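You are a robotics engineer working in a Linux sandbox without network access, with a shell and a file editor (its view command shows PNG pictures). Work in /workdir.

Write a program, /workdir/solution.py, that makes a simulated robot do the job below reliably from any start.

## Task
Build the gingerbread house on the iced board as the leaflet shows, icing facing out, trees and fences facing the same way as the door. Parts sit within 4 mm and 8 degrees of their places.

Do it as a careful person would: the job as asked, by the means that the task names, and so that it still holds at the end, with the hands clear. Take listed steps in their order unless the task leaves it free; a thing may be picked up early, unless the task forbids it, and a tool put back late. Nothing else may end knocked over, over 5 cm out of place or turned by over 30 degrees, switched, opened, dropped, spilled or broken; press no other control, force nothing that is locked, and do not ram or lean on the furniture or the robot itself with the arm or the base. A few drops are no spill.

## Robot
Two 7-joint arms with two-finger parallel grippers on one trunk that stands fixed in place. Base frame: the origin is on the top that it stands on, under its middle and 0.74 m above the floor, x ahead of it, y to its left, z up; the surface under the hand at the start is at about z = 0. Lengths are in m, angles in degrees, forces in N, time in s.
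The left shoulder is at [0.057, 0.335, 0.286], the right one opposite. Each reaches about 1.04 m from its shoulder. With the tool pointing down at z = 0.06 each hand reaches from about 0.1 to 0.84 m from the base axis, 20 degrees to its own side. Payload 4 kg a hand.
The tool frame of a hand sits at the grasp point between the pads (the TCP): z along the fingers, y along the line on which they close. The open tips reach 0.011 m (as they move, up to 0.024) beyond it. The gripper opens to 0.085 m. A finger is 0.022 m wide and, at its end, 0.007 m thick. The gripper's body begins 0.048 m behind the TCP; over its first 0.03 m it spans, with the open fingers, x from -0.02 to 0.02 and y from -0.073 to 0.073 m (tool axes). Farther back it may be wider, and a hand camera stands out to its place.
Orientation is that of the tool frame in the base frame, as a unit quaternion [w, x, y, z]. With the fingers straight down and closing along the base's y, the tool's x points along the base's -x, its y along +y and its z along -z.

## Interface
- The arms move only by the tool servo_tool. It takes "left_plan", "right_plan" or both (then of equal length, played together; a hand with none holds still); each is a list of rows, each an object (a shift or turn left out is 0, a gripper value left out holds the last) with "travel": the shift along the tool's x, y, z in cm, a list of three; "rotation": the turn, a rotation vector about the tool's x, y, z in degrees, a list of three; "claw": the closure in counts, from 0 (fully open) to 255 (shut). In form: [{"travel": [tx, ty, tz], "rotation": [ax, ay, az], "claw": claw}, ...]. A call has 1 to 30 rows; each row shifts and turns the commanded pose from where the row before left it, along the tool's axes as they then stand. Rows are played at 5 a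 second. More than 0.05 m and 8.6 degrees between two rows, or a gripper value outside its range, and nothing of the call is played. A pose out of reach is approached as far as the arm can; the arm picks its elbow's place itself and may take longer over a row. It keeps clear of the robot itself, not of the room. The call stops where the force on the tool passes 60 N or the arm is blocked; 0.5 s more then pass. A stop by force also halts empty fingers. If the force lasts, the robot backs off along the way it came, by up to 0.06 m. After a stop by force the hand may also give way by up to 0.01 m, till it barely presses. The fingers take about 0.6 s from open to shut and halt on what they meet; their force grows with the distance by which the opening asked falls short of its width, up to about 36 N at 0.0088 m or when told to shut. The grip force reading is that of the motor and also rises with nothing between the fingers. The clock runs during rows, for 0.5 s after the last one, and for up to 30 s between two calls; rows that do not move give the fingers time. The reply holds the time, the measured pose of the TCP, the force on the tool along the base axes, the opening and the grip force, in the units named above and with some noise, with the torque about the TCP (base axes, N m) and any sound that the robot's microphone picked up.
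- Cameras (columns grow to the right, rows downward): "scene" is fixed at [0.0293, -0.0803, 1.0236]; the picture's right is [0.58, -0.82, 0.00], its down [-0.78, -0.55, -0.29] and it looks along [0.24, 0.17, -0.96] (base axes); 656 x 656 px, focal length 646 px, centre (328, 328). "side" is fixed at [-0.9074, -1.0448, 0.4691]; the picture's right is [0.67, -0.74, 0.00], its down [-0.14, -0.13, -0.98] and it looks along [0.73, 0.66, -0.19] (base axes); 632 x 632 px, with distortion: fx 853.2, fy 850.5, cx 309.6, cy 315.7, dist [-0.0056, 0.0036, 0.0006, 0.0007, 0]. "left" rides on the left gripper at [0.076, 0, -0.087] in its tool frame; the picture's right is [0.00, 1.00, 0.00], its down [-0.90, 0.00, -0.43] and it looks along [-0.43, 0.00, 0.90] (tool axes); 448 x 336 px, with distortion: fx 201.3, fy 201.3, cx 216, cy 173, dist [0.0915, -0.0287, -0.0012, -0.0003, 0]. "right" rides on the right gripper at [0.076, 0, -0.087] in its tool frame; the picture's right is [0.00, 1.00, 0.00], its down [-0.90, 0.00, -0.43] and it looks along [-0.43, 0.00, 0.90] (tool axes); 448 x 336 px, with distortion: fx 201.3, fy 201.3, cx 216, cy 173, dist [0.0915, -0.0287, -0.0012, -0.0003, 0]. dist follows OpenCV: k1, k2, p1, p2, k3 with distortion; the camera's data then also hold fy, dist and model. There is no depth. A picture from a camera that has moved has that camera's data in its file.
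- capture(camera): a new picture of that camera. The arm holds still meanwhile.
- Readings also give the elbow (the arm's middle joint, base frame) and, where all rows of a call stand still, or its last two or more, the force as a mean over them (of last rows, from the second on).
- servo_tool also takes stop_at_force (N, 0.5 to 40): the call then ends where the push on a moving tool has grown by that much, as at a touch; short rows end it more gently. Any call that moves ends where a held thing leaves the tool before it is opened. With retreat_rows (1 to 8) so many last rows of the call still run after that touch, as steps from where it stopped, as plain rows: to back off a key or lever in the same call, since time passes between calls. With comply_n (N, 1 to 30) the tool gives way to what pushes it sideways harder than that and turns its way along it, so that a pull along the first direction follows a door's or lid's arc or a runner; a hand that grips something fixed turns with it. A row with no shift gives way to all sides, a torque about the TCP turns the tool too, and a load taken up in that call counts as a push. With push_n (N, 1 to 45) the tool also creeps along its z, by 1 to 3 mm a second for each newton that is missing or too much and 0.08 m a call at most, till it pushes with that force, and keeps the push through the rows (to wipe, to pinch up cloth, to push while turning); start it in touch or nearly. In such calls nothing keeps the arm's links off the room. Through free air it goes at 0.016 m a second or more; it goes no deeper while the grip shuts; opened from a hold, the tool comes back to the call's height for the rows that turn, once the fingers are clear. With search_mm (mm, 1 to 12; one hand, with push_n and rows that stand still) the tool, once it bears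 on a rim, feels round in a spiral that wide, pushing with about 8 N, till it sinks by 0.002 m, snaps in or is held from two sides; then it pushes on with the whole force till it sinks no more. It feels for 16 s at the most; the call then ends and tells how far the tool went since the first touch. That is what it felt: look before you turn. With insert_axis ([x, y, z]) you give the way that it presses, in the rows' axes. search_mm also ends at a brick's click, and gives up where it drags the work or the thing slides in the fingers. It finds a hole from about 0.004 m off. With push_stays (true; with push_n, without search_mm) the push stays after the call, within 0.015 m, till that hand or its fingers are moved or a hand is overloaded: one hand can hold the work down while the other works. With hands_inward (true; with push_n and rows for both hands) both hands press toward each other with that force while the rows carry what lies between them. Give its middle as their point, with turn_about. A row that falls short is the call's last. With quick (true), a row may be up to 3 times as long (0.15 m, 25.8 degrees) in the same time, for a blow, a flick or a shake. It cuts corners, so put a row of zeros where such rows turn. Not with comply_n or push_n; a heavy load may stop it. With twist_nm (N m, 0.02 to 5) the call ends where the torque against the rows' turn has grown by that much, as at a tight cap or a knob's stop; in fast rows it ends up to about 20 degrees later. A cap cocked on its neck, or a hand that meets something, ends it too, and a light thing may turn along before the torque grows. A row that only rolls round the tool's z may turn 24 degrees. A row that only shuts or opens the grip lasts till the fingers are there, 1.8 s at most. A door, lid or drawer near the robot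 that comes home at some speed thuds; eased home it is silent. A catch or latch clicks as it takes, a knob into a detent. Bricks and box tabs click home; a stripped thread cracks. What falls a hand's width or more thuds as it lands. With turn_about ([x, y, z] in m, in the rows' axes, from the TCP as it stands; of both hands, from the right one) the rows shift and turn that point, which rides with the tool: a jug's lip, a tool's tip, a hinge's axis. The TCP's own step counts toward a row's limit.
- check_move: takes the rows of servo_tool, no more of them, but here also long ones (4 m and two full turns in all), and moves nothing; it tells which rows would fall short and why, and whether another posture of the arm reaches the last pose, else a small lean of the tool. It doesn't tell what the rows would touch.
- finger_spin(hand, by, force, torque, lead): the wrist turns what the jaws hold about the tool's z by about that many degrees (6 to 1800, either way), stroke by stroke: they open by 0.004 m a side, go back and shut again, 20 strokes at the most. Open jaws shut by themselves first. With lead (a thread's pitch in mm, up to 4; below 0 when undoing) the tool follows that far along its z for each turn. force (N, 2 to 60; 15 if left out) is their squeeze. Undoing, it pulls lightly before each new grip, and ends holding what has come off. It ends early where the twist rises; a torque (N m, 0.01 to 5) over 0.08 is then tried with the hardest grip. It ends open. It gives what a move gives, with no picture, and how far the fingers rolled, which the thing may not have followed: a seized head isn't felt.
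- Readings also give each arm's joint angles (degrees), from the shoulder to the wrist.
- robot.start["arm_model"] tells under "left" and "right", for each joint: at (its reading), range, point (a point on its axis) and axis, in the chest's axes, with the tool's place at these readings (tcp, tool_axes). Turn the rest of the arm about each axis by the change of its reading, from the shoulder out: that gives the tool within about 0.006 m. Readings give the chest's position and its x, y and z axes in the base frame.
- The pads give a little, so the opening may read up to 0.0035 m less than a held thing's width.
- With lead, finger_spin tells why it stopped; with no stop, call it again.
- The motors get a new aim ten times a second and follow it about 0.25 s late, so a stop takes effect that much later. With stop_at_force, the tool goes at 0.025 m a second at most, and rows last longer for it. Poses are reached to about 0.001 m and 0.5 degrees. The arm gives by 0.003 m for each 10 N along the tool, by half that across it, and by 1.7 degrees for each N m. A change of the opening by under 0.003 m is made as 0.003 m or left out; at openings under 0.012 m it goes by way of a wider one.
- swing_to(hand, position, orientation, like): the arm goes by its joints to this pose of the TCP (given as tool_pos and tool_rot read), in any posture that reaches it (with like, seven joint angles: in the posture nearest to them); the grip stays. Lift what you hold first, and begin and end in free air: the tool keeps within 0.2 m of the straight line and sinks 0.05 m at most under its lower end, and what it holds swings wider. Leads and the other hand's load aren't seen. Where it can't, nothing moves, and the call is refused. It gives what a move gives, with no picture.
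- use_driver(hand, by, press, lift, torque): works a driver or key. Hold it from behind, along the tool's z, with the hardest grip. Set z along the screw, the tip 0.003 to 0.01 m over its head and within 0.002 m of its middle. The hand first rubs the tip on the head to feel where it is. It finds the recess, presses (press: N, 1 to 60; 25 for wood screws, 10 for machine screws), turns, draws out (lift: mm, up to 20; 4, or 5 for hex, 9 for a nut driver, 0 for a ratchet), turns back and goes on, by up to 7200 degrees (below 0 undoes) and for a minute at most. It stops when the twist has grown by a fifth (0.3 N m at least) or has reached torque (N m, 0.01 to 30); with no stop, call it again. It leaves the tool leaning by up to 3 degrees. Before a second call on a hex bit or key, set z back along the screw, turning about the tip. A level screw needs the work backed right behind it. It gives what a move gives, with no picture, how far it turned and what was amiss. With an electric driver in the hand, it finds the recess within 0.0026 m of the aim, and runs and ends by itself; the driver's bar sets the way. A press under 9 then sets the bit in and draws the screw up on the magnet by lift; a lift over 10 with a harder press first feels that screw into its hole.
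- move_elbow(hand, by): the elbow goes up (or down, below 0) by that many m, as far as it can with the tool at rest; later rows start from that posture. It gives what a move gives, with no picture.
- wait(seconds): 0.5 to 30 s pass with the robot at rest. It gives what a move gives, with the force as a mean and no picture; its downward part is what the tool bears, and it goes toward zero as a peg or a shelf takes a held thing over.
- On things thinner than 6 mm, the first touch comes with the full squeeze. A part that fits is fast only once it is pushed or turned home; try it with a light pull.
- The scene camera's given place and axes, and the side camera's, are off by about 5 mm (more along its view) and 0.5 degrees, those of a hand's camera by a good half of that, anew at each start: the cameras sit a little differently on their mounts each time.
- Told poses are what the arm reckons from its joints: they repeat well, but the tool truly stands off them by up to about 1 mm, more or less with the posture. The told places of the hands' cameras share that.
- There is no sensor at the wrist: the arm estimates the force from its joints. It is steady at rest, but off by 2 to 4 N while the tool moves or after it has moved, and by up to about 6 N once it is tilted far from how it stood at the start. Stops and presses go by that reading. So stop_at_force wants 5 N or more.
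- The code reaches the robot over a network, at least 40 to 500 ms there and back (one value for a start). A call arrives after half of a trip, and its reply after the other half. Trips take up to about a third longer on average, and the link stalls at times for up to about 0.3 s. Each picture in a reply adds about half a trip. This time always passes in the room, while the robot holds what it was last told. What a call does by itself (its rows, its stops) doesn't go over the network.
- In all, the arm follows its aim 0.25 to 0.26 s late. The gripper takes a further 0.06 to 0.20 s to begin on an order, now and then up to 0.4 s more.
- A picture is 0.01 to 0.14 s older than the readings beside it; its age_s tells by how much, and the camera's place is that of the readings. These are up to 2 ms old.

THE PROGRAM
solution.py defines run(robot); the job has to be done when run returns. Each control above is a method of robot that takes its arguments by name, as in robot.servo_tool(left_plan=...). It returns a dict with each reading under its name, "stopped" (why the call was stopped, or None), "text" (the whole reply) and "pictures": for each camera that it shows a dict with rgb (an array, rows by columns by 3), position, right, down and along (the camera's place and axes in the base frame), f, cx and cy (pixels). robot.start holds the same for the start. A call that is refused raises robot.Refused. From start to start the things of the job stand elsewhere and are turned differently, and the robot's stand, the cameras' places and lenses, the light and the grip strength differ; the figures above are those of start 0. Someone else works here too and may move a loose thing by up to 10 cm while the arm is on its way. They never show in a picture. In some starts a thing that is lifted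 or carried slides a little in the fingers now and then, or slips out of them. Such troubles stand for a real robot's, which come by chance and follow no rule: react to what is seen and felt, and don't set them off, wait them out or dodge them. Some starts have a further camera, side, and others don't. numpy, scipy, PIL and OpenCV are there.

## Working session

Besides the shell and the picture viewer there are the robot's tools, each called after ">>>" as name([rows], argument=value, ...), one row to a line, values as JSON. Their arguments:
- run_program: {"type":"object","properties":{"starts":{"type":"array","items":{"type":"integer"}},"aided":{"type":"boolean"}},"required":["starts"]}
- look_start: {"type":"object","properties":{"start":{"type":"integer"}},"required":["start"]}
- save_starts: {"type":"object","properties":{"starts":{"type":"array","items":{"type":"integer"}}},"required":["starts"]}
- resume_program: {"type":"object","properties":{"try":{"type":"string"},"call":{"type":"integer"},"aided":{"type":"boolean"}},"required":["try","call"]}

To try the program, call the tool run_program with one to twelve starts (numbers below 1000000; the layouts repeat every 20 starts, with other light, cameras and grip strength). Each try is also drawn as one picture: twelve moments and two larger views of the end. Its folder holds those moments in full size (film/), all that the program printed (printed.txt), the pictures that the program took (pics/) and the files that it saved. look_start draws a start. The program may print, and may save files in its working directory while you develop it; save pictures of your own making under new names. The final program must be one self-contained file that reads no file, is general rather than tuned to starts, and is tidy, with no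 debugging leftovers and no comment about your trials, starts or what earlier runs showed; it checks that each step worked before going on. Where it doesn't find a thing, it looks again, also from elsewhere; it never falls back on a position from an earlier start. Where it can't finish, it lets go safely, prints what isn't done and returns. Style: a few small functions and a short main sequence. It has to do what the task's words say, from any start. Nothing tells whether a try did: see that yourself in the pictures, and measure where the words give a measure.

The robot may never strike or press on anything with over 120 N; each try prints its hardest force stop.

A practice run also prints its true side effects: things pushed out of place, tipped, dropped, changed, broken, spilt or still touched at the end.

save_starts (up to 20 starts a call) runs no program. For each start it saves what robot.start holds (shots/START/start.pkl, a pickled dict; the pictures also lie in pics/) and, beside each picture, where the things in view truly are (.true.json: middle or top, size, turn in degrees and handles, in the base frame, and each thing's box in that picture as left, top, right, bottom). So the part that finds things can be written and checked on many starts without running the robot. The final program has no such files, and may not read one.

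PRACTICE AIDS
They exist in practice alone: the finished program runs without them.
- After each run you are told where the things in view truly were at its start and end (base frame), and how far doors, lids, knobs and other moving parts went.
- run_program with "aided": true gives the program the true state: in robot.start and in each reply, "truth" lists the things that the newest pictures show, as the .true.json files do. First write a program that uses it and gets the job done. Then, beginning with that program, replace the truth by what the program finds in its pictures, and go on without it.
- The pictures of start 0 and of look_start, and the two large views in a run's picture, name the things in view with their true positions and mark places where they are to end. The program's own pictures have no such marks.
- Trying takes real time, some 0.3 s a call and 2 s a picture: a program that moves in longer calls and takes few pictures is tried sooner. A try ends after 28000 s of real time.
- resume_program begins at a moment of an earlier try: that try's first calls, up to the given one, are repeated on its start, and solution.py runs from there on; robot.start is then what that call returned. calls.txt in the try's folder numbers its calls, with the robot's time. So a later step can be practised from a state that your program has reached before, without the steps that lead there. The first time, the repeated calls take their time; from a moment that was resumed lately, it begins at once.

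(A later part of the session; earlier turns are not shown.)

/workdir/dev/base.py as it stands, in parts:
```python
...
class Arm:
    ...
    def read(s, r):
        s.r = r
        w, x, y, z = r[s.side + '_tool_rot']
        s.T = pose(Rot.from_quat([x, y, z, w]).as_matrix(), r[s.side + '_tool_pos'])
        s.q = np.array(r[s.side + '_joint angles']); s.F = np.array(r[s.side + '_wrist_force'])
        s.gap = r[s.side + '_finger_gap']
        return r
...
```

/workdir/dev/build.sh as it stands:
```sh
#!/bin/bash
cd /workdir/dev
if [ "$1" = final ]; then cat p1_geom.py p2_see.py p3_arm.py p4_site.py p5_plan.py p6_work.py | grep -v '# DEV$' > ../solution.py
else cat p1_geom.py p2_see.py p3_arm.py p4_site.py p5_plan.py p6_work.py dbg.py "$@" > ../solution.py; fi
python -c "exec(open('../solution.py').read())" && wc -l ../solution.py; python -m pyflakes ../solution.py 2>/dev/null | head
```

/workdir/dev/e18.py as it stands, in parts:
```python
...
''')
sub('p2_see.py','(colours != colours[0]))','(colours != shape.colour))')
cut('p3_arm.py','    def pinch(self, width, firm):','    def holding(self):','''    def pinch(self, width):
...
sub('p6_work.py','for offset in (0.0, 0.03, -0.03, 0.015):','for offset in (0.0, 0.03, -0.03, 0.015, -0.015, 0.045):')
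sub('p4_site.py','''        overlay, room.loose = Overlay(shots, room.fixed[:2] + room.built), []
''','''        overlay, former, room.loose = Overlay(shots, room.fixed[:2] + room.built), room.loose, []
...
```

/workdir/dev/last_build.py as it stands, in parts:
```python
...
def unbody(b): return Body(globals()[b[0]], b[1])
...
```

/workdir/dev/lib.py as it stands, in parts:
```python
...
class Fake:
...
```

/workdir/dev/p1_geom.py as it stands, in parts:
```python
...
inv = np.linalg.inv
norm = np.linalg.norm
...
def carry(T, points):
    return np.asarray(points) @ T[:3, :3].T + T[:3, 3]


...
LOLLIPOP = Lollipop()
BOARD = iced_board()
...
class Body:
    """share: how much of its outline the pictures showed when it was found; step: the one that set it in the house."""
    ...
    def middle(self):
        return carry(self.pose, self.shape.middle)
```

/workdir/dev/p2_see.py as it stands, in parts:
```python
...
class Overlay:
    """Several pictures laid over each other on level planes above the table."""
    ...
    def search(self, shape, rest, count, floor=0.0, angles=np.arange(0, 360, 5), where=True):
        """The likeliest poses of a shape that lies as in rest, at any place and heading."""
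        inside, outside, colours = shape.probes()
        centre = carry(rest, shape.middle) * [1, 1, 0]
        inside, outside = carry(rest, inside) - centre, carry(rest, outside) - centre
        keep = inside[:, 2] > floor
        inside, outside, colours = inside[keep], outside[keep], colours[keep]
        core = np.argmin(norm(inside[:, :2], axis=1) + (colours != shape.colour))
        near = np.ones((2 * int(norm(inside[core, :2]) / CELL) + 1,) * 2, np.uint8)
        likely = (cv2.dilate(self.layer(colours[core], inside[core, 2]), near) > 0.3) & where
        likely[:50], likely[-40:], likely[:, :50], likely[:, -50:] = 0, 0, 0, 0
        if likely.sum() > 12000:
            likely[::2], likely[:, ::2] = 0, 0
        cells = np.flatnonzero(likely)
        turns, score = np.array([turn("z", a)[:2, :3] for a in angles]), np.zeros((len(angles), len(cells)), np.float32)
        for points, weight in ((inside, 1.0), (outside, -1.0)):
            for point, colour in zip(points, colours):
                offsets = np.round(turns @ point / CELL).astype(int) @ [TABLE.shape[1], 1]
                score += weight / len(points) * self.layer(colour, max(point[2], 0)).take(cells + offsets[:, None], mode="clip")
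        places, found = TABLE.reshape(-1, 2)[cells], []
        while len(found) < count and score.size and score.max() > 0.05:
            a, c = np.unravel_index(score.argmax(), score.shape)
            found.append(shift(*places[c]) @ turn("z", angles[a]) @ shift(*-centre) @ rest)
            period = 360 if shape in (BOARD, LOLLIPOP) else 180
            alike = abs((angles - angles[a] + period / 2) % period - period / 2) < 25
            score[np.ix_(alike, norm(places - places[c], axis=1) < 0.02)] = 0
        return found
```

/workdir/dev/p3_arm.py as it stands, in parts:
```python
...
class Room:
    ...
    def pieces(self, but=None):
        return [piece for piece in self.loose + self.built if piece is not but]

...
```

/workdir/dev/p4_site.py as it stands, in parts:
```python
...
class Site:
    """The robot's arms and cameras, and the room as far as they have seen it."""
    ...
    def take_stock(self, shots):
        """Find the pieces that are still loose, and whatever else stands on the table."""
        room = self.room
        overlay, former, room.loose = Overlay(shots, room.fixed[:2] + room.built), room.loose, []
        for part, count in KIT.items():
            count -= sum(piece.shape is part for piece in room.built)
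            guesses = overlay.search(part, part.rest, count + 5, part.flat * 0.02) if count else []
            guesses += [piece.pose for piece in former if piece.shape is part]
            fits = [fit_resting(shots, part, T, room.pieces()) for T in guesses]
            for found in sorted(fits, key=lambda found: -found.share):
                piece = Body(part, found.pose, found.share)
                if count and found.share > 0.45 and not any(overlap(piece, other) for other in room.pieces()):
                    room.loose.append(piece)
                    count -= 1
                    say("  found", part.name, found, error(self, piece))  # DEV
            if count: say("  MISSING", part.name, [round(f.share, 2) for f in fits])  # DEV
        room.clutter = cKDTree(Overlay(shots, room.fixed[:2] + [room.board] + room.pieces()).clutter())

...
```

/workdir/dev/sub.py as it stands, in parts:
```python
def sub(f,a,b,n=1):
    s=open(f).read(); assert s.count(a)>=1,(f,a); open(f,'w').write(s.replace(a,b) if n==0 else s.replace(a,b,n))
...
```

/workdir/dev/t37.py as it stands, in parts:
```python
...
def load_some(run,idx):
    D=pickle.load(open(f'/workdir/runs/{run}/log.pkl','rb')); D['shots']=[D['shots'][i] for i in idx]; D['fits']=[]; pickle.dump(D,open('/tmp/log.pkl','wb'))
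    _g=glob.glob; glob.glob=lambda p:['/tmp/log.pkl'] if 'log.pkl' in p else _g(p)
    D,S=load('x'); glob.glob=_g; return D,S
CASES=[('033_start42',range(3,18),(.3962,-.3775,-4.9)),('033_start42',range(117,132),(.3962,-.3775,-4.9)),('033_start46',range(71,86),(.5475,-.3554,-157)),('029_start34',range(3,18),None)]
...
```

```bash
cd /workdir/dev; cat p6_work.py; cat dbg.py
```

```text
# ---------------------------------------------------------------- the work

SEARCH = [(0, 0), (0, 0), (0, 1.1), (0, -1.1), (1, 0), (-1, 0), (1, 1.5), (-1, -1.5), (-1, 1.5), (1, -1.5)]
STICK_SEARCH = [(0.75 * k ** 0.5 * np.cos(2.4 * k), 0.4 * k ** 0.5 * np.sin(2.4 * k)) for k in range(32)]


def choose(site, step):
    """The loose piece that suits a step, after a close look at it."""
    seat = (site.room.board.pose @ step.seat)[:3, 3]
    for piece in sorted((p for p in site.room.loose if p.shape is step.part), key=lambda p: norm(p.middle - seat)):
        if not piece.shape.flat:
            site.refit(piece, site.close_view(piece.middle, 0.24, 0, 12), 0.5)
            return piece
        if site.shows_door(piece) == step.door:
            return piece
    raise Trouble(f"no {step.name} is to be found")


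def reach_for(site, step, piece):
    """Bring a hand over a piece in a way that suits the step, and tell that way."""
    for plan in islice(plans(site.arms, step, piece), 20):
        say("  plan", plan.arm.side, "cost %.1f" % plan.cost, "tilt %.0f" % tilt_of(piece.pose @ inv(plan.held)), show(plan.held), plan.q_pick.round(), plan.q_entry.round())  # DEV
        plan.arm.clear_the_way()
        plan.arm.fingers(opening(plan.width, True))
        if plan.arm.travel(plan.above @ piece.pose @ inv(plan.held), plan.q_pick):
            return plan
    raise Trouble(f"no hand can take the {piece.shape.name}")


def take(site, step, piece):
    """Pick a piece up in a way that suits the step, and tell that way."""
    plan = reach_for(site, step, piece)
    arm, above = plan.arm, plan.above
    site.refit(piece, arm.look(), [0, 1, 0, 0, 0, 1] if piece.shape.flat else 0.8)
    grasp = piece.pose @ inv(plan.held)
    if arm.glide(above @ grasp, grasp, stop_at_force=9):
        site.room.bumps.append(grasp)
        raise Trouble(f"the fingers met something beside the {piece.shape.name}")
    state(arm, "around")  # DEV
    if piece.shape is LOLLIPOP:
        arm.fingers(plan.width - (9 if plan.width < 0.03 else 3) * MM)
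    else:
        arm.pinch(plan.width)
    state(arm, "shut")  # DEV
    if not arm.holding() or abs(arm.gap - plan.width) > 2 * MM:
        raise Trouble(f"the fingers missed the {piece.shape.name}")
    arm.load, arm.source = Body(piece.shape, plan.held), (piece.pose, plan.q_pick)
    site.room.loose.remove(piece)
    arm.move(above @ grasp, step=0.008)
    state(arm, "lifted")  # DEV
    return plan


def let_go(arm):
    """Open the fingers a little and draw them back along themselves."""
    piece, arm.load = Body(arm.load.shape, arm.tool @ arm.load.pose), None
    arm.fingers(opening(arm.gap, False))
    depth = reach_of_tips(arm.gap) - carry(inv(arm.tool) @ piece.pose, piece.shape.skin)[:, 2].min()
    arm.move(arm.aim @ shift(z=-min(depth + 0.012, 0.06)), step=0.012)
    return piece


def lay_down(site, arm, pose, q):
    """Set the load down at a pose away from the board; q: about the joint angles over it."""
    goal = pose @ inv(arm.load.pose)
    above = shift(z=0.04) @ goal
    if not arm.travel(above, arm.kin.solve(above[None], [q])[0][0]):
        raise Trouble(f"there is no way to lay the {arm.load.shape.name} down")
    arm.glide(shift(z=0.5 * MM) @ goal, stop_at_force=6)
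    site.room.loose.append(let_go(arm))


def tool_for(plan, offset):
    """The tool pose that has the load at this offset from its seat."""
    return plan.arm.room.board.pose @ plan.seat @ offset @ inv(plan.arm.load.pose)


def watch(plan):
    """Bring the other hand to where it best sees the load go in."""
    watcher = plan.arm.other
    watcher.fingers(OPEN)
    for tool, q in lookouts(plan, plan.arm.load):
        if watcher.travel(tool, q):
            say("  watch", (tool @ LENS)[:3, 3] - plan.arm.tool[:3, 3], q.round())  # DEV
            return
    say("  watch doubt 9.99")  # DEV


def check_load(site, plan):
    """Measure how the load sits in the hand; tells how high its foot's higher end is over the seat."""
    arm, load = plan.arm, plan.arm.load
    if not arm.holding():
        raise Trouble(f"the {load.shape.name} has slipped out")
    if load.shape.flat:
        load.pose = plan.held @ motion(twist_of(inv(plan.held) @ load.pose) * [1, 0, 1, 0, 1, 0])
    pose = site.regard(arm, Body(load.shape, arm.tool @ load.pose), play_in_hand(load))
    load.pose, offset = inv(arm.tool) @ pose, inv(site.room.board.pose @ plan.seat) @ pose
    say("    at", show(offset), "F", arm.reply[arm.side + "_wrist_force"], "grip", arm.grip)  # DEV
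    return carry(offset, load.shape.skin[load.shape.skin[:, 2] < MM])[:, 2].max()


def seat_load(site, plan, aside):
    """One go at bringing the load from just over its seat right down into it; tells whether it got there."""
    arm, sunk = plan.arm, plan.arm.load.shape.sunk
    poised, *dip = [tool_for(plan, aside @ T) for T in plan.way.dip]
    arm.settle(poised)
    state(arm, "poised")  # DEV
    ahead = shift(*(arm.aim - poised)[:3, 3])
    arm.glide(*[ahead @ T for T in dip], step=0.002, stop_at_force=7)
    state(arm, "in")  # DEV
    if sunk and check_load(site, plan) > sunk - 1.8 * MM:
        return False
    for _ in range(2):
        offset = inv(site.room.board.pose @ plan.seat) @ arm.tool @ arm.load.pose
        level = motion(twist_of(offset) * [0, 0, 0, 0, -arm.load.shape.flat, 0])
        goal = tool_for(plan, shift(z=0.2 * MM - offset[2, 3]) @ offset @ level)
        arm.glide(goal @ inv(arm.tool) @ arm.aim, step=0.003, stop_at_force=7)
        state(arm, "seated")  # DEV
        if not sunk or check_load(site, plan) < 2.2 * MM:
            return True
    return False


def put(site, plan):
    """Carry the load to its seat, watched by the other hand, and leave it there; tells how it then stands."""
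    arm, part = plan.arm, plan.arm.load.shape
    if not arm.travel(tool_for(plan, plan.way.approach[0]), plan.q_entry):
        raise Trouble(f"there is no way for the {part.name}")
    state(arm, "entry")  # DEV
    watch(plan)
    check_load(site, plan)
    arm.move(*[tool_for(plan, T) for T in plan.way.approach], stop_at_force=9)
    for x, y in STICK_SEARCH if part is LOLLIPOP else SEARCH:
        check_load(site, plan)
        if seat_load(site, plan, shift(x * MM, y * MM)):
            piece = let_go(arm)
            piece.pose = site.regard(arm, piece, spread(2, 3))
            return piece
        say("  MISSED")  # DEV
        height = (inv(site.room.board.pose @ plan.seat) @ arm.tool @ arm.load.pose)[2, 3]
        arm.move(shift(z=part.sunk + 0.009 - height) @ arm.aim, tool_for(plan, plan.way.approach[-1]), step=0.006)
    raise Trouble(f"the {part.name} does not go into its place")


def sits(site, piece, strictly=True):
    """Whether a piece stands in the seat of its step: strictly, with a margin for errors of measurement."""
    step = piece.step
    seats = [site.room.board.pose @ step.seat @ turn("z", a) for a in step.turns]
    offset = min((inv(seat) @ piece.pose for seat in seats), key=lambda T: apart(np.eye(4), T)[1])
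    distance = norm(carry(offset, step.part.middle) - step.part.middle)
    angle = apart(np.eye(4), offset)[1]
    if step.part is LOLLIPOP:
        angle = np.degrees(norm(carry(offset, LOLLIPOP.ball)[:2]) / LOLLIPOP.ball[2])
    say("  PLACED", step.name, "%.1f mm %.1f deg" % (distance / MM, angle), show(offset))  # DEV
    if strictly:
        return distance < 3.2 * MM and angle < (2.5 if step.part is LOLLIPOP else 6)
    return distance < 4 * MM and angle < 8


def carry_out(site, step):
    room, piece = site.room, choose(site, step)
    if not next(plans(site.arms, step, piece), None):
        _, aside = min(islice(detours(site.arms, step, piece), 5), key=lambda found: found[0], default=(0, None))
        if not aside:
            raise Trouble(f"no hand can take the {step.part.name}")
        plan = take(site, aside, piece)
        lay_down(site, plan.arm, room.board.pose @ aside.seat, plan.q_entry)
        piece = choose(site, step)
    for strictly in (True, True, False):
        piece = put(site, take(site, step, piece))
        piece.step = step
        if sits(site, piece, strictly):
            return room.built.append(piece)
        room.loose.append(piece)
    raise Trouble(f"the {step.name} does not stay in its place")


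def clear_hands(site):
    """Put back what a hand still holds, and take both hands out of the way."""
    for arm in sorted(site.arms, key=lambda arm: arm.load is not None):
        if arm.load and arm.holding():
            arm.glide(shift(z=0.03) @ arm.aim, step=0.01)
            lay_down(site, arm, *arm.source)
        elif arm.load or arm.gap < 0.07:
            arm.load = None
            arm.fingers(opening(arm.gap, False))
            arm.glide(shift(z=0.05) @ arm.aim, step=0.012)
        arm.park()


def straighten(site, piece):
    """Set a leaning piece upright by closing the fingers loosely round it."""
    piece.pose = site.room.board.pose @ piece.step.seat
    plan = reach_for(site, piece.step, piece)
    arm, above = plan.arm, plan.arm.aim
    arm.fingers(0.04)
    site.true_up([arm.look()], site.room.pieces())
    arm.move(piece.pose @ inv(plan.held), stop_at_force=6)
    for gap in (0.02, 0.013, plan.width + 1.3 * MM, 0.03):
        arm.fingers(gap)
        state(arm, "straighten")  # DEV
    arm.move(above)


def leans(piece):
    return piece.shape.flat and piece.shape is not WALL and np.radians(tilt_of(piece.pose)) * piece.shape.middle[2] > 2 * MM


def put_right(site):
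    """Look the house over: straighten what leans, and set anew what has left its place."""
    room = site.room
    for _ in range(3):
        unseen = site.look_over()
        amiss = [p for p in room.built if leans(p) or not (p.shape.flat or sits(site, p))]
        amiss = [p for p in amiss if p not in unseen and next(plans(site.arms, p.step, p), None)]
        if not unseen + amiss:
            return
        say("  AMISS", [p.step.name for p in unseen], [p.step.name for p in amiss])  # DEV
        for piece in amiss:
            if piece.shape.flat:
                straighten(site, piece)
            else:
                room.built.remove(piece)
                room.loose.append(piece)
                carry_out(site, piece.step)
        for piece in unseen:
            find_again(site, piece)


def find_again(site, piece):
    """If a piece that is not seen in its place turns up elsewhere, bring it back."""
    room = site.room
    others = sum(other.shape is piece.shape for other in room.loose)
    room.built.remove(piece)
    site.survey(0.0)
    strays = [other for other in room.loose if other.shape is piece.shape and not overlap(other, piece)]
    if len(strays) > others:
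        carry_out(site, piece.step)
    else:
        room.loose = [other for other in room.loose if not overlap(other, piece)]
        room.built.append(piece)


def attempt(site, name, action, *arguments):
    """Do something, looking round anew after each trouble; tells whether it is done."""
    for offset in (0.0, 0.03, -0.03, 0.015, -0.015, 0.045):
        try:
            if not site.surveyed:
                site.first_survey(offset)
            elif not site.up_to_date:
                clear_hands(site)
                site.survey(offset)
            site.up_to_date = True
            action(site, *arguments)
            return True
        except (Trouble, site.robot.Refused) as trouble:
            print(f"{name}: {trouble}")
            say("TROUBLE", trouble)  # DEV
            site.up_to_date = False
    return False


def build(site, steps):
    for step in steps:
        say("STEP", step.name)  # DEV
        save_state(site)  # DEV
        if step.name == "left roof slab":
            attempt(site, "gables", put_right)
        if not attempt(site, step.name, carry_out, step):
            return
        say("  TRUE", audit(site))  # DEV
    attempt(site, "house", put_right)


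def run(robot):
    robot = wrap(robot)  # DEV
    site, steps = Site(robot), leaflet_steps()
    begin(site, steps)  # DEV
    try:
        build(site, steps)
        clear_hands(site)
    except (Trouble, robot.Refused) as trouble:
        print(trouble)
    finally:  # DEV
        dump(site)  # DEV
    done = [piece.step for piece in site.room.built if sits(site, piece, strictly=False)]
    undone = [step.name for step in steps if step not in done]
    print("Not done: " + ", ".join(undone) if undone else "The house is built.")


import pickle, time
np.set_printoptions(precision=2, suppress=True, linewidth=220)
LOG, FITS, STATE = [], [], {"t": 0, "truth": [], "calls": 0}
STOP_AT_TROUBLE = False
def show(T): return '%s ypr %s' % ((T[:3, 3] * 1000).round(1), Rotation.from_matrix(T[:3, :3]).as_euler('ZYX', degrees=True).round(1))
Match.__repr__ = lambda m: "%s %d/%d" % (m.pose is not None and show(m.pose), m.met, m.due)
def say(*a):
    line = ' '.join(map(str, ('%4.0f #%d p%d' % (STATE["t"], STATE["calls"], len(LOG)), *a)))
    open('say.txt', 'a').write(line + '\n')
    if any(k in line for k in ('!!', 'MISSING', 'cpu')): print(line[:110], flush=True)
NAMES = {id(s): n for n, s in list(globals().items()) if isinstance(s, Shape)}
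def body(b): return (NAMES.get(id(b.shape)) or [g for g in range(100) if gripper(g) is b.shape][0], b.pose.copy())
def keep(shot, tag):
    shot.index = len(LOG)
    LOG.append(dict(tag=tag, told=shot.told, png=cv2.imencode('.png', shot.rgb.astype(np.uint8))[1], focal=shot.focal, centre=shot.centre, dist=shot.dist,
                    hands=[body(b) for b in shot.hands], balls=shot.balls, room=[body(b) for b in STATE["site"].room.pieces()] if "site" in STATE else []))
def note_fit(shots, part, guess, pose, room):
    FITS.append(dict(shots=[s.index for s in shots], nudges=[s.nudge for s in shots], part=NAMES[id(part)], guess=guess, pose=pose, board=room.board.pose.copy(), pieces=[body(b) for b in room.pieces()]))
def dump(site):
    cams = dict(scene=site.camera, left=site.arms[0].camera, right=site.arms[1].camera)
    pickle.dump(dict(shots=LOG, fits=FITS, cams={k: (c.mount, c.white) for k, c in cams.items()}, fixed=[body(b) for b in site.room.fixed], board=site.room.board and site.room.board.pose,
                     clutter=site.room.clutter and site.room.clutter.data.astype(np.float32)), open('log.pkl', 'wb'))
    say("cpu %.0f" % time.process_time())
def heard(arm):
    r = arm.reply; STATE["t"] = r["time"]
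    lines = [l for l in r["text"].splitlines() if "heard" in l]
    if lines or r["stopped"]: say("  !!", arm.side, r["stopped"], lines)
import os
RESUME = os.environ.get("RESUME") or None
def unbody(b): return Body(globals()[b[0]], b[1])
def wrap(robot):
    class Spy:
        def __getattr__(self, name):
            f = getattr(robot, name)
            if name not in ("servo_tool", "capture", "swing_to", "wait"): return f
            def call(**k):
                STATE["calls"] += 1
                r = f(**k)
                if "truth" in r: STATE["truth"] = merge(r["truth"], STATE["truth"])
                return r
            return call
    spy = Spy(); spy.start = robot.start
    if RESUME:
        STATE["saved"] = pickle.load(open(RESUME, 'rb')); STATE["calls"] = STATE["saved"]["calls"]
        spy.start = {**STATE["saved"]["start"], **{k: v for k, v in spy.wait(seconds=0.5).items() if k != "pictures"}}
    STATE["start"] = {k: v for k, v in spy.start.items()}; STATE["truth"] = spy.start.get("truth", [])
    return spy
def merge(new, old):
    keep_old = [u for u in old if not any(t["name"] == u["name"] for t in new) or (sum(t["name"] == u["name"] for t in new) < sum(t["name"] == u["name"] for t in old)
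                and min(norm(np.subtract(t["centre"], u["centre"])) for t in new if t["name"] == u["name"]) == max(min(norm(np.subtract(t["centre"], v["centre"])) for t in new if t["name"] == u["name"]) for v in old if v["name"] == u["name"]))]
    return new + keep_old
def save_state(site):
    r = site.room
    if r.clutter is None: return
    pickle.dump(dict(start=STATE["start"], calls=STATE["calls"], claws=[a.claw for a in site.arms], clutter=r.clutter.data.astype(np.float32),
                     cams=[(c.mount, c.white) for c in (site.camera, site.arms[0].camera, site.arms[1].camera)], shares=[b.share for b in r.loose],
                     **{k: [body(b) for b in v] for k, v in dict(loose=r.loose, built=r.built, fixed=r.fixed[1:], two=[r.board, r.unseen]).items()}), open('state%d.pkl' % len(r.built), 'wb'))
def begin(site, steps):
    STATE["site"] = site
    if RESUME:
        def restore():
            d, r = STATE["saved"], site.room
            r.loose, r.built, more, (r.board, r.unseen) = [[unbody(b) for b in d[k]] for k in ("loose", "built", "fixed", "two")]
            r.fixed += more; r.clutter = cKDTree(d["clutter"])
            for b, s in zip(r.loose, d["shares"]): b.share = s
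            for c, (m, w) in zip((site.camera, site.arms[0].camera, site.arms[1].camera), d["cams"]): c.mount, c.white = m, w
            for a, c in zip(site.arms, d["claws"]): a.claw = c
            for b, s in zip(r.built, steps): b.step = s
            del steps[:len(r.built)]
            del steps[LIMIT:]
        restore(); site.surveyed = site.up_to_date = True
LIMIT = 12
def error(site, piece):
    ts = [t for t in STATE["truth"] if piece.shape.name.split()[-1] in t["name"]]
    if not ts: return ''
    t = min(ts, key=lambda t: norm(piece.middle - t["centre"]))
    return 'err %s tilt %s' % (((piece.middle - t["centre"]) * 1000).round(1), t.get("tilt"))
def state(arm, tag=''):
    r = arm.reply
    say('    [%s] %s F=%s gap=%.1f grip=%.1f' % (tag, show(inv(arm.aim) @ arm.tool), r[arm.side + '_wrist_force'], arm.gap * 1000, arm.grip))
def audit(site):
    ts = STATE["truth"]; b = [t for t in ts if t["name"] == "iced board"]
    if not b: return ''
    B = shift(*b[0]["centre"][:2], 0.018) @ turn("z", b[0]["yaw"]); out = []
    for step in leaflet_steps()[:len(site.room.built)]:
        c = carry(B @ step.seat, step.part.middle)
        t = min([t for t in ts if step.part.name.split()[-1] in t["name"]], key=lambda t: norm(c - t["centre"]))
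        out.append('%s%s/%s' % (step.part.name[:2], ((t["centre"] - c) * 1000).round().astype(int), t["tilt"]))
    return ' '.join(out)
```

```bash
cd /workdir/dev; time python t37.py; grep -n "found\|MISSING" ../runs/033_start46/say.txt | head -40
```

```text
033_start42 [ 0.45 -0.38  0.01] ['0:1.0', '3:1.0', '10:1.0', '12:1.0', '13:1.0'] layer 1.00 fit 330/379 [[453.0, -385.0], [169.0, 44.0], [158.0, 188.0], [170.0, 41.0], [169.0, 42.0], [157.0, 185.0]]
033_start42 [ 0.45 -0.38  0.01] ['0:1.0', '1:1.0', '2:1.0', '9:1.0', '11:1.0', '12:1.0', '14:1.0'] layer 1.00 fit 404/462 [[453.0, -385.0], [455.0, -386.0], [453.0, -385.0], [452.0, -384.0], [453.0, -387.0], [455.0, -387.0]]
033_start46 [ 0.5  -0.38  0.01] ['1:0.0', '9:1.0', '11:1.0', '12:1.0', '14:1.0'] layer 0.64 fit 266/315 [[208.0, 295.0], [210.0, 294.0], [209.0, 291.0], [207.0, 296.0], [209.0, 292.0], [207.0, 296.0]]
029_start34 [ 0.08 -0.15  0.01] ['0:1.0', '1:1.0', '11:1.0'] layer 1.00 fit 247/266 [[80.0, -152.0], [213.0, 365.0], [215.0, 369.0], [154.0, 218.0], [155.0, 215.0], [154.0, 216.0]]
6:  90 #50 p18   found gable [469.1 195.8   5.6] ypr [86.3  0.   0.1] 509/616 err [ 1.2 -0.1 -1. ] tilt 0
7:  90 #50 p18   found gable [478.3 336.    5.5] ypr [86.  -0.1  0.1] 332/429 err [ 0.4 -0.1 -1.1] tilt 0
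8:  90 #50 p18   found roof slab [208.3 293.   -0.1] ypr [67.5 -0.  -0.1] 501/661 err [ 0.3  0.  -0.2] tilt 0
9:  90 #50 p18   found roof slab [276.3 149.5  -0.2] ypr [-3.2  0.1  0. ] 989/1313 err [ 1.3 -0.5 -0.3] tilt 0
10:  90 #50 p18   found wall [409.4 199.9   6. ] ypr [-93.9  -0.    0. ] 312/339 err [ 1.4 -0.1 -0. ] tilt 0
11:  90 #50 p18   found wall [418.5 340.    5.9] ypr [-94.   0.   0.] 279/325 err [ 0.5 -0.  -0.1] tilt 0
12:  90 #50 p18   found fence [ 335.3 -206.6    6.5] ypr [97.5  0.   0. ] 377/400 err [ 1.3 -0.6  0.5] tilt 0
13:  90 #50 p18   found fence [ 347.9 -305.2    6.3] ypr [-83.2  -0.   -0. ] 245/269 err [ 0.9 -0.2  0.3] tilt 0
14:  90 #50 p18   found tree [ 400.5 -246.     5.7] ypr [-82.8  -0.    0. ] 370/469 err [ 0.4 -0.  -0.5] tilt 0
15:  90 #50 p18   found tree [ 390.8 -170.7    5.6] ypr [-83.   0.  -0.] 388/504 err [ 0.9  0.3 -0.6] tilt 0
16:  90 #50 p18   found chimney [ 224.6 -209.5   -0.4] ypr [-130.     0.1    0.1] 202/301 err [ 0.6 -0.5 -0.1] tilt 0
17:  90 #50 p18   found lollipop [ 547.5 -355.4    4.3] ypr [-155.1   82.2    5.3] 437/452 err [0.8 0.3 0.9] tilt 82
152: 631 #310 p86   found roof slab [184.9 176.3  -0.1] ypr [177.6  -0.1  -0. ] 453/654 err [ 0.9  0.3 -0.2] tilt 0
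153: 631 #310 p86   found roof slab [207.3 292.4   0.3] ypr [67.4 -0.2 -0. ] 408/592 err [-0.7 -0.6  0.2] tilt 0
154: 631 #310 p86   found fence [ 347.9 -305.     6. ] ypr [96.9  0.   0. ] 86/88 err [ 0.9 -0.  -0. ] tilt 0
155: 631 #310 p86   found fence [ 335.  -206.4    6.1] ypr [-82.6  -0.    0. ] 208/223 err [ 1.  -0.4  0.1] tilt 0
156: 631 #310 p86   found tree [ 400.1 -245.4    5.7] ypr [-81.6   0.   -0. ] 262/347 err [ 0.1  0.6 -0.5] tilt 0
157: 631 #310 p86   found tree [ 390.7 -170.1    5.5] ypr [-82.6  -0.    0. ] 379/527 err [ 0.7  0.9 -0.7] tilt 0
158: 631 #310 p86   found chimney [ 225.1 -209.5   -0.2] ypr [51.4 -0.1 -0.1] 170/260 err [ 1.1 -0.5  0.1] tilt 0
159: 631 #310 p86   MISSING lollipop [np.float64(0.17), np.float64(0.21), np.float64(0.21), np.float64(0.26), np.float64(0.18), np.float64(0.19)]
300:1032 #523 p134 TROUBLE no lollipop is to be found
302:1137 #569 p149   found fence [ 347.7 -305.2    6. ] ypr [-83.3   0.    0. ] 142/150 err [ 0.7 -0.3 -0. ] tilt 0
303:1137 #569 p149   found fence [ 335.5 -206.8    6.3] ypr [-82.5   0.   -0. ] 183/211 err [ 1.5 -0.8  0.3] tilt 0
304:1137 #569 p149   found lollipop [ 547.5 -355.     4.3] ypr [-160.1   82.2    0.5] 338/341 err [0.9 0.8 0.9] tilt 82
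real	0m3.975s
user	0m4.117s
sys	0m0.264s
```

```bash
cd /workdir/dev; cat > e19.py <<'E'
exec(open('sub.py').read())
sub('p2_see.py','''            score[np.ix_(alike, norm(places - places[c], axis=1) < 0.02)] = 0
''','''            score[np.ix_(alike, norm(places - places[c], axis=1) < 0.02)] = 0
            score[:, norm(places - places[c], axis=1) < 0.05] *= 0.8 if shape is LOLLIPOP else 1
''')
sub('p4_site.py','''            count -= sum(piece.shape is part for piece in room.built)
''','''            count -= sum(piece.shape is part for piece in room.built)
            if part is LOLLIPOP:
                overlay = Overlay(shots, room.fixed[:2] + room.pieces())
''')
E
python e19.py; python t37.py; cat t33.py; cat sub.py
```

```text
033_start42 [ 0.45 -0.38  0.01] ['0:1.0', '3:1.0', '10:1.0', '12:1.0', '13:1.0'] layer 1.00 fit 330/379 [[453.0, -385.0], [169.0, 44.0], [158.0, 188.0], [66.0, -203.0], [458.0, -387.0], [170.0, 41.0]]
033_start42 [ 0.45 -0.38  0.01] ['0:1.0', '1:1.0', '2:1.0', '9:1.0', '11:1.0', '12:1.0', '14:1.0'] layer 1.00 fit 404/462 [[453.0, -385.0], [458.0, -385.0], [453.0, -387.0], [451.0, -383.0], [458.0, -387.0], [453.0, -388.0]]
033_start46 [ 0.5  -0.38  0.01] ['1:0.0', '9:1.0', '11:1.0', '12:1.0', '14:1.0'] layer 0.64 fit 266/315 [[208.0, 295.0], [492.0, -376.0], [182.0, 177.0], [210.0, 294.0], [225.0, -219.0], [188.0, 177.0]]
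029_start34 [ 0.08 -0.15  0.01] ['0:1.0', '1:1.0', '11:1.0'] layer 1.00 fit 247/266 [[80.0, -152.0], [213.0, 365.0], [154.0, 218.0], [75.0, -150.0], [215.0, 369.0], [155.0, 215.0]]
exec(open('lib.py').read())
import resource
def rss(t): print(t,resource.getrusage(resource.RUSAGE_SELF).ru_maxrss//1024,'MB', '%.0fs'%time.process_time())
rss('import')
D=pickle.load(open('/workdir/runs/026_start29/log.pkl','rb')); D['shots']=D['shots'][:18]; D['fits']=[]; pickle.dump(D,open('/tmp/log.pkl','wb'))
_g=glob.glob; glob.glob=lambda p:['/tmp/log.pkl'] if 'log.pkl' in p else _g(p)
D,S=load('x'); rss('load')
site=Site(Fake(9)); rss('site'); room=site.room
room.fixed=[unbody(b) for b in D['fixed']]; room.board=Body(BOARD,D['board'])
def error(*a): return ''
def say(*a): pass
site.find_board(S[4:10],spread([9,9,1],[.1,.1,5])); rss('board')
site.take_stock(S[1:]); rss('stock'); print(len(room.loose), len(room.clutter.data))
def sub(f,a,b,n=1):
    s=open(f).read(); assert s.count(a)>=1,(f,a); open(f,'w').write(s.replace(a,b) if n==0 else s.replace(a,b,n))
def cut(f,a,b,new):
    s=open(f).read(); i=s.index(a); j=s.index(b,i) if b else len(s); open(f,'w').write(s[:i]+new+s[j:])
```

```bash
cd /workdir/dev; cat > t38.py <<'E'
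exec(open('t37.py').read().split("if __name__")[0])
site=Site(Fake(9)); room=site.room
def error(*a): return ''
def say(*a):
    if 'lollipop' in a or 'MISSING' in a[0]: print(*a)
for run,idx,p in CASES+[('033_start46',range(3,18),None),('033_start48',range(3,18),None),('033_start44',range(3,18),None),('033_start51',range(3,18),None)]:
    D,S=load_some(run,idx); room.fixed=[unbody(b) for b in D['fixed']]; room.board=Body(BOARD,D['board']); room.loose=[]
    room.built=[b for b in map(unbody,D['shots'][-1]['room']) if abs(carry(inv(D['board']),b.middle)[:2]).max()<.1 and b.middle[2]>.02 and idx[0]>3]
    t=time.process_time(); print(run,idx,p,len(room.built)); site.take_stock(S); print('  %.0fs'%(time.process_time()-t))
E
python t38.py
```

```text
033_start42 range(3, 18) (0.3962, -0.3775, -4.9) 0
  found lollipop Match(pose=array([[ 0.14,  0.13,  0.98,  0.4 ],
       [-0.01,  0.99, -0.13, -0.38],
       [-0.99,  0.01,  0.14,  0.01],
       [ 0.  ,  0.  ,  0.  ,  1.  ]]), met=np.float64(329.0), due=np.float64(378.0)) 
  13s
033_start42 range(117, 132) (0.3962, -0.3775, -4.9) 9
  found lollipop Match(pose=array([[ 0.14,  0.13,  0.98,  0.4 ],
       [-0.01,  0.99, -0.13, -0.38],
       [-0.99,  0.01,  0.14,  0.01],
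       [ 0.  ,  0.  ,  0.  ,  1.  ]]), met=np.float64(411.0), due=np.float64(462.0)) 
  5s
033_start46 range(71, 86) (0.5475, -0.3554, -157) 4
  found lollipop Match(pose=array([[-0.13,  0.33, -0.93,  0.55],
       [-0.05, -0.94, -0.33, -0.36],
       [-0.99,  0.  ,  0.14,  0.  ],
       [ 0.  ,  0.  ,  0.  ,  1.  ]]), met=np.float64(266.0), due=np.float64(315.0)) 
  10s
029_start34 range(3, 18) None 0
  found lollipop Match(pose=array([[-0.14, -0.09, -0.99,  0.13],
       [ 0.  , -1.  ,  0.09, -0.15],
       [-0.99,  0.01,  0.14,  0.  ],
       [ 0.  ,  0.  ,  0.  ,  1.  ]]), met=np.float64(247.0), due=np.float64(266.0)) 
  13s
033_start46 range(3, 18) None 0
  found lollipop Match(pose=array([[-0.12,  0.34, -0.93,  0.55],
       [-0.06, -0.94, -0.33, -0.36],
       [-0.99,  0.01,  0.13,  0.  ],
       [ 0.  ,  0.  ,  0.  ,  1.  ]]), met=np.float64(437.3663653929205), due=np.float64(452.3663653929205)) 
  14s
033_start48 range(3, 18) None 0
  found lollipop Match(pose=array([[-0.13, -0.23, -0.96,  0.23],
       [ 0.02, -0.97,  0.23, -0.32],
       [-0.99,  0.01,  0.14,  0.  ],
       [ 0.  ,  0.  ,  0.  ,  1.  ]]), met=np.float64(326.0), due=np.float64(333.0)) 
  13s
033_start44 range(3, 18) None 0
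  found lollipop Match(pose=array([[ 0.13, -0.39,  0.91,  0.48],
       [ 0.05,  0.92,  0.39, -0.34],
       [-0.99, -0.01,  0.14,  0.  ],
       [ 0.  ,  0.  ,  0.  ,  1.  ]]), met=np.float64(385.0), due=np.float64(388.0)) 
  13s
033_start51 range(3, 18) None 0
  found lollipop Match(pose=array([[-0.1 , -0.72, -0.69,  0.44],
       [ 0.1 , -0.69,  0.71, -0.24],
       [-0.99,  0.  ,  0.13,  0.  ],
       [ 0.  ,  0.  ,  0.  ,  1.  ]]), met=np.float64(435.49277010164985), due=np.float64(443.2289863981928)) 
  14s
```

```bash
cd /workdir/dev; ./build.sh
```

```text
1961 ../solution.py
```

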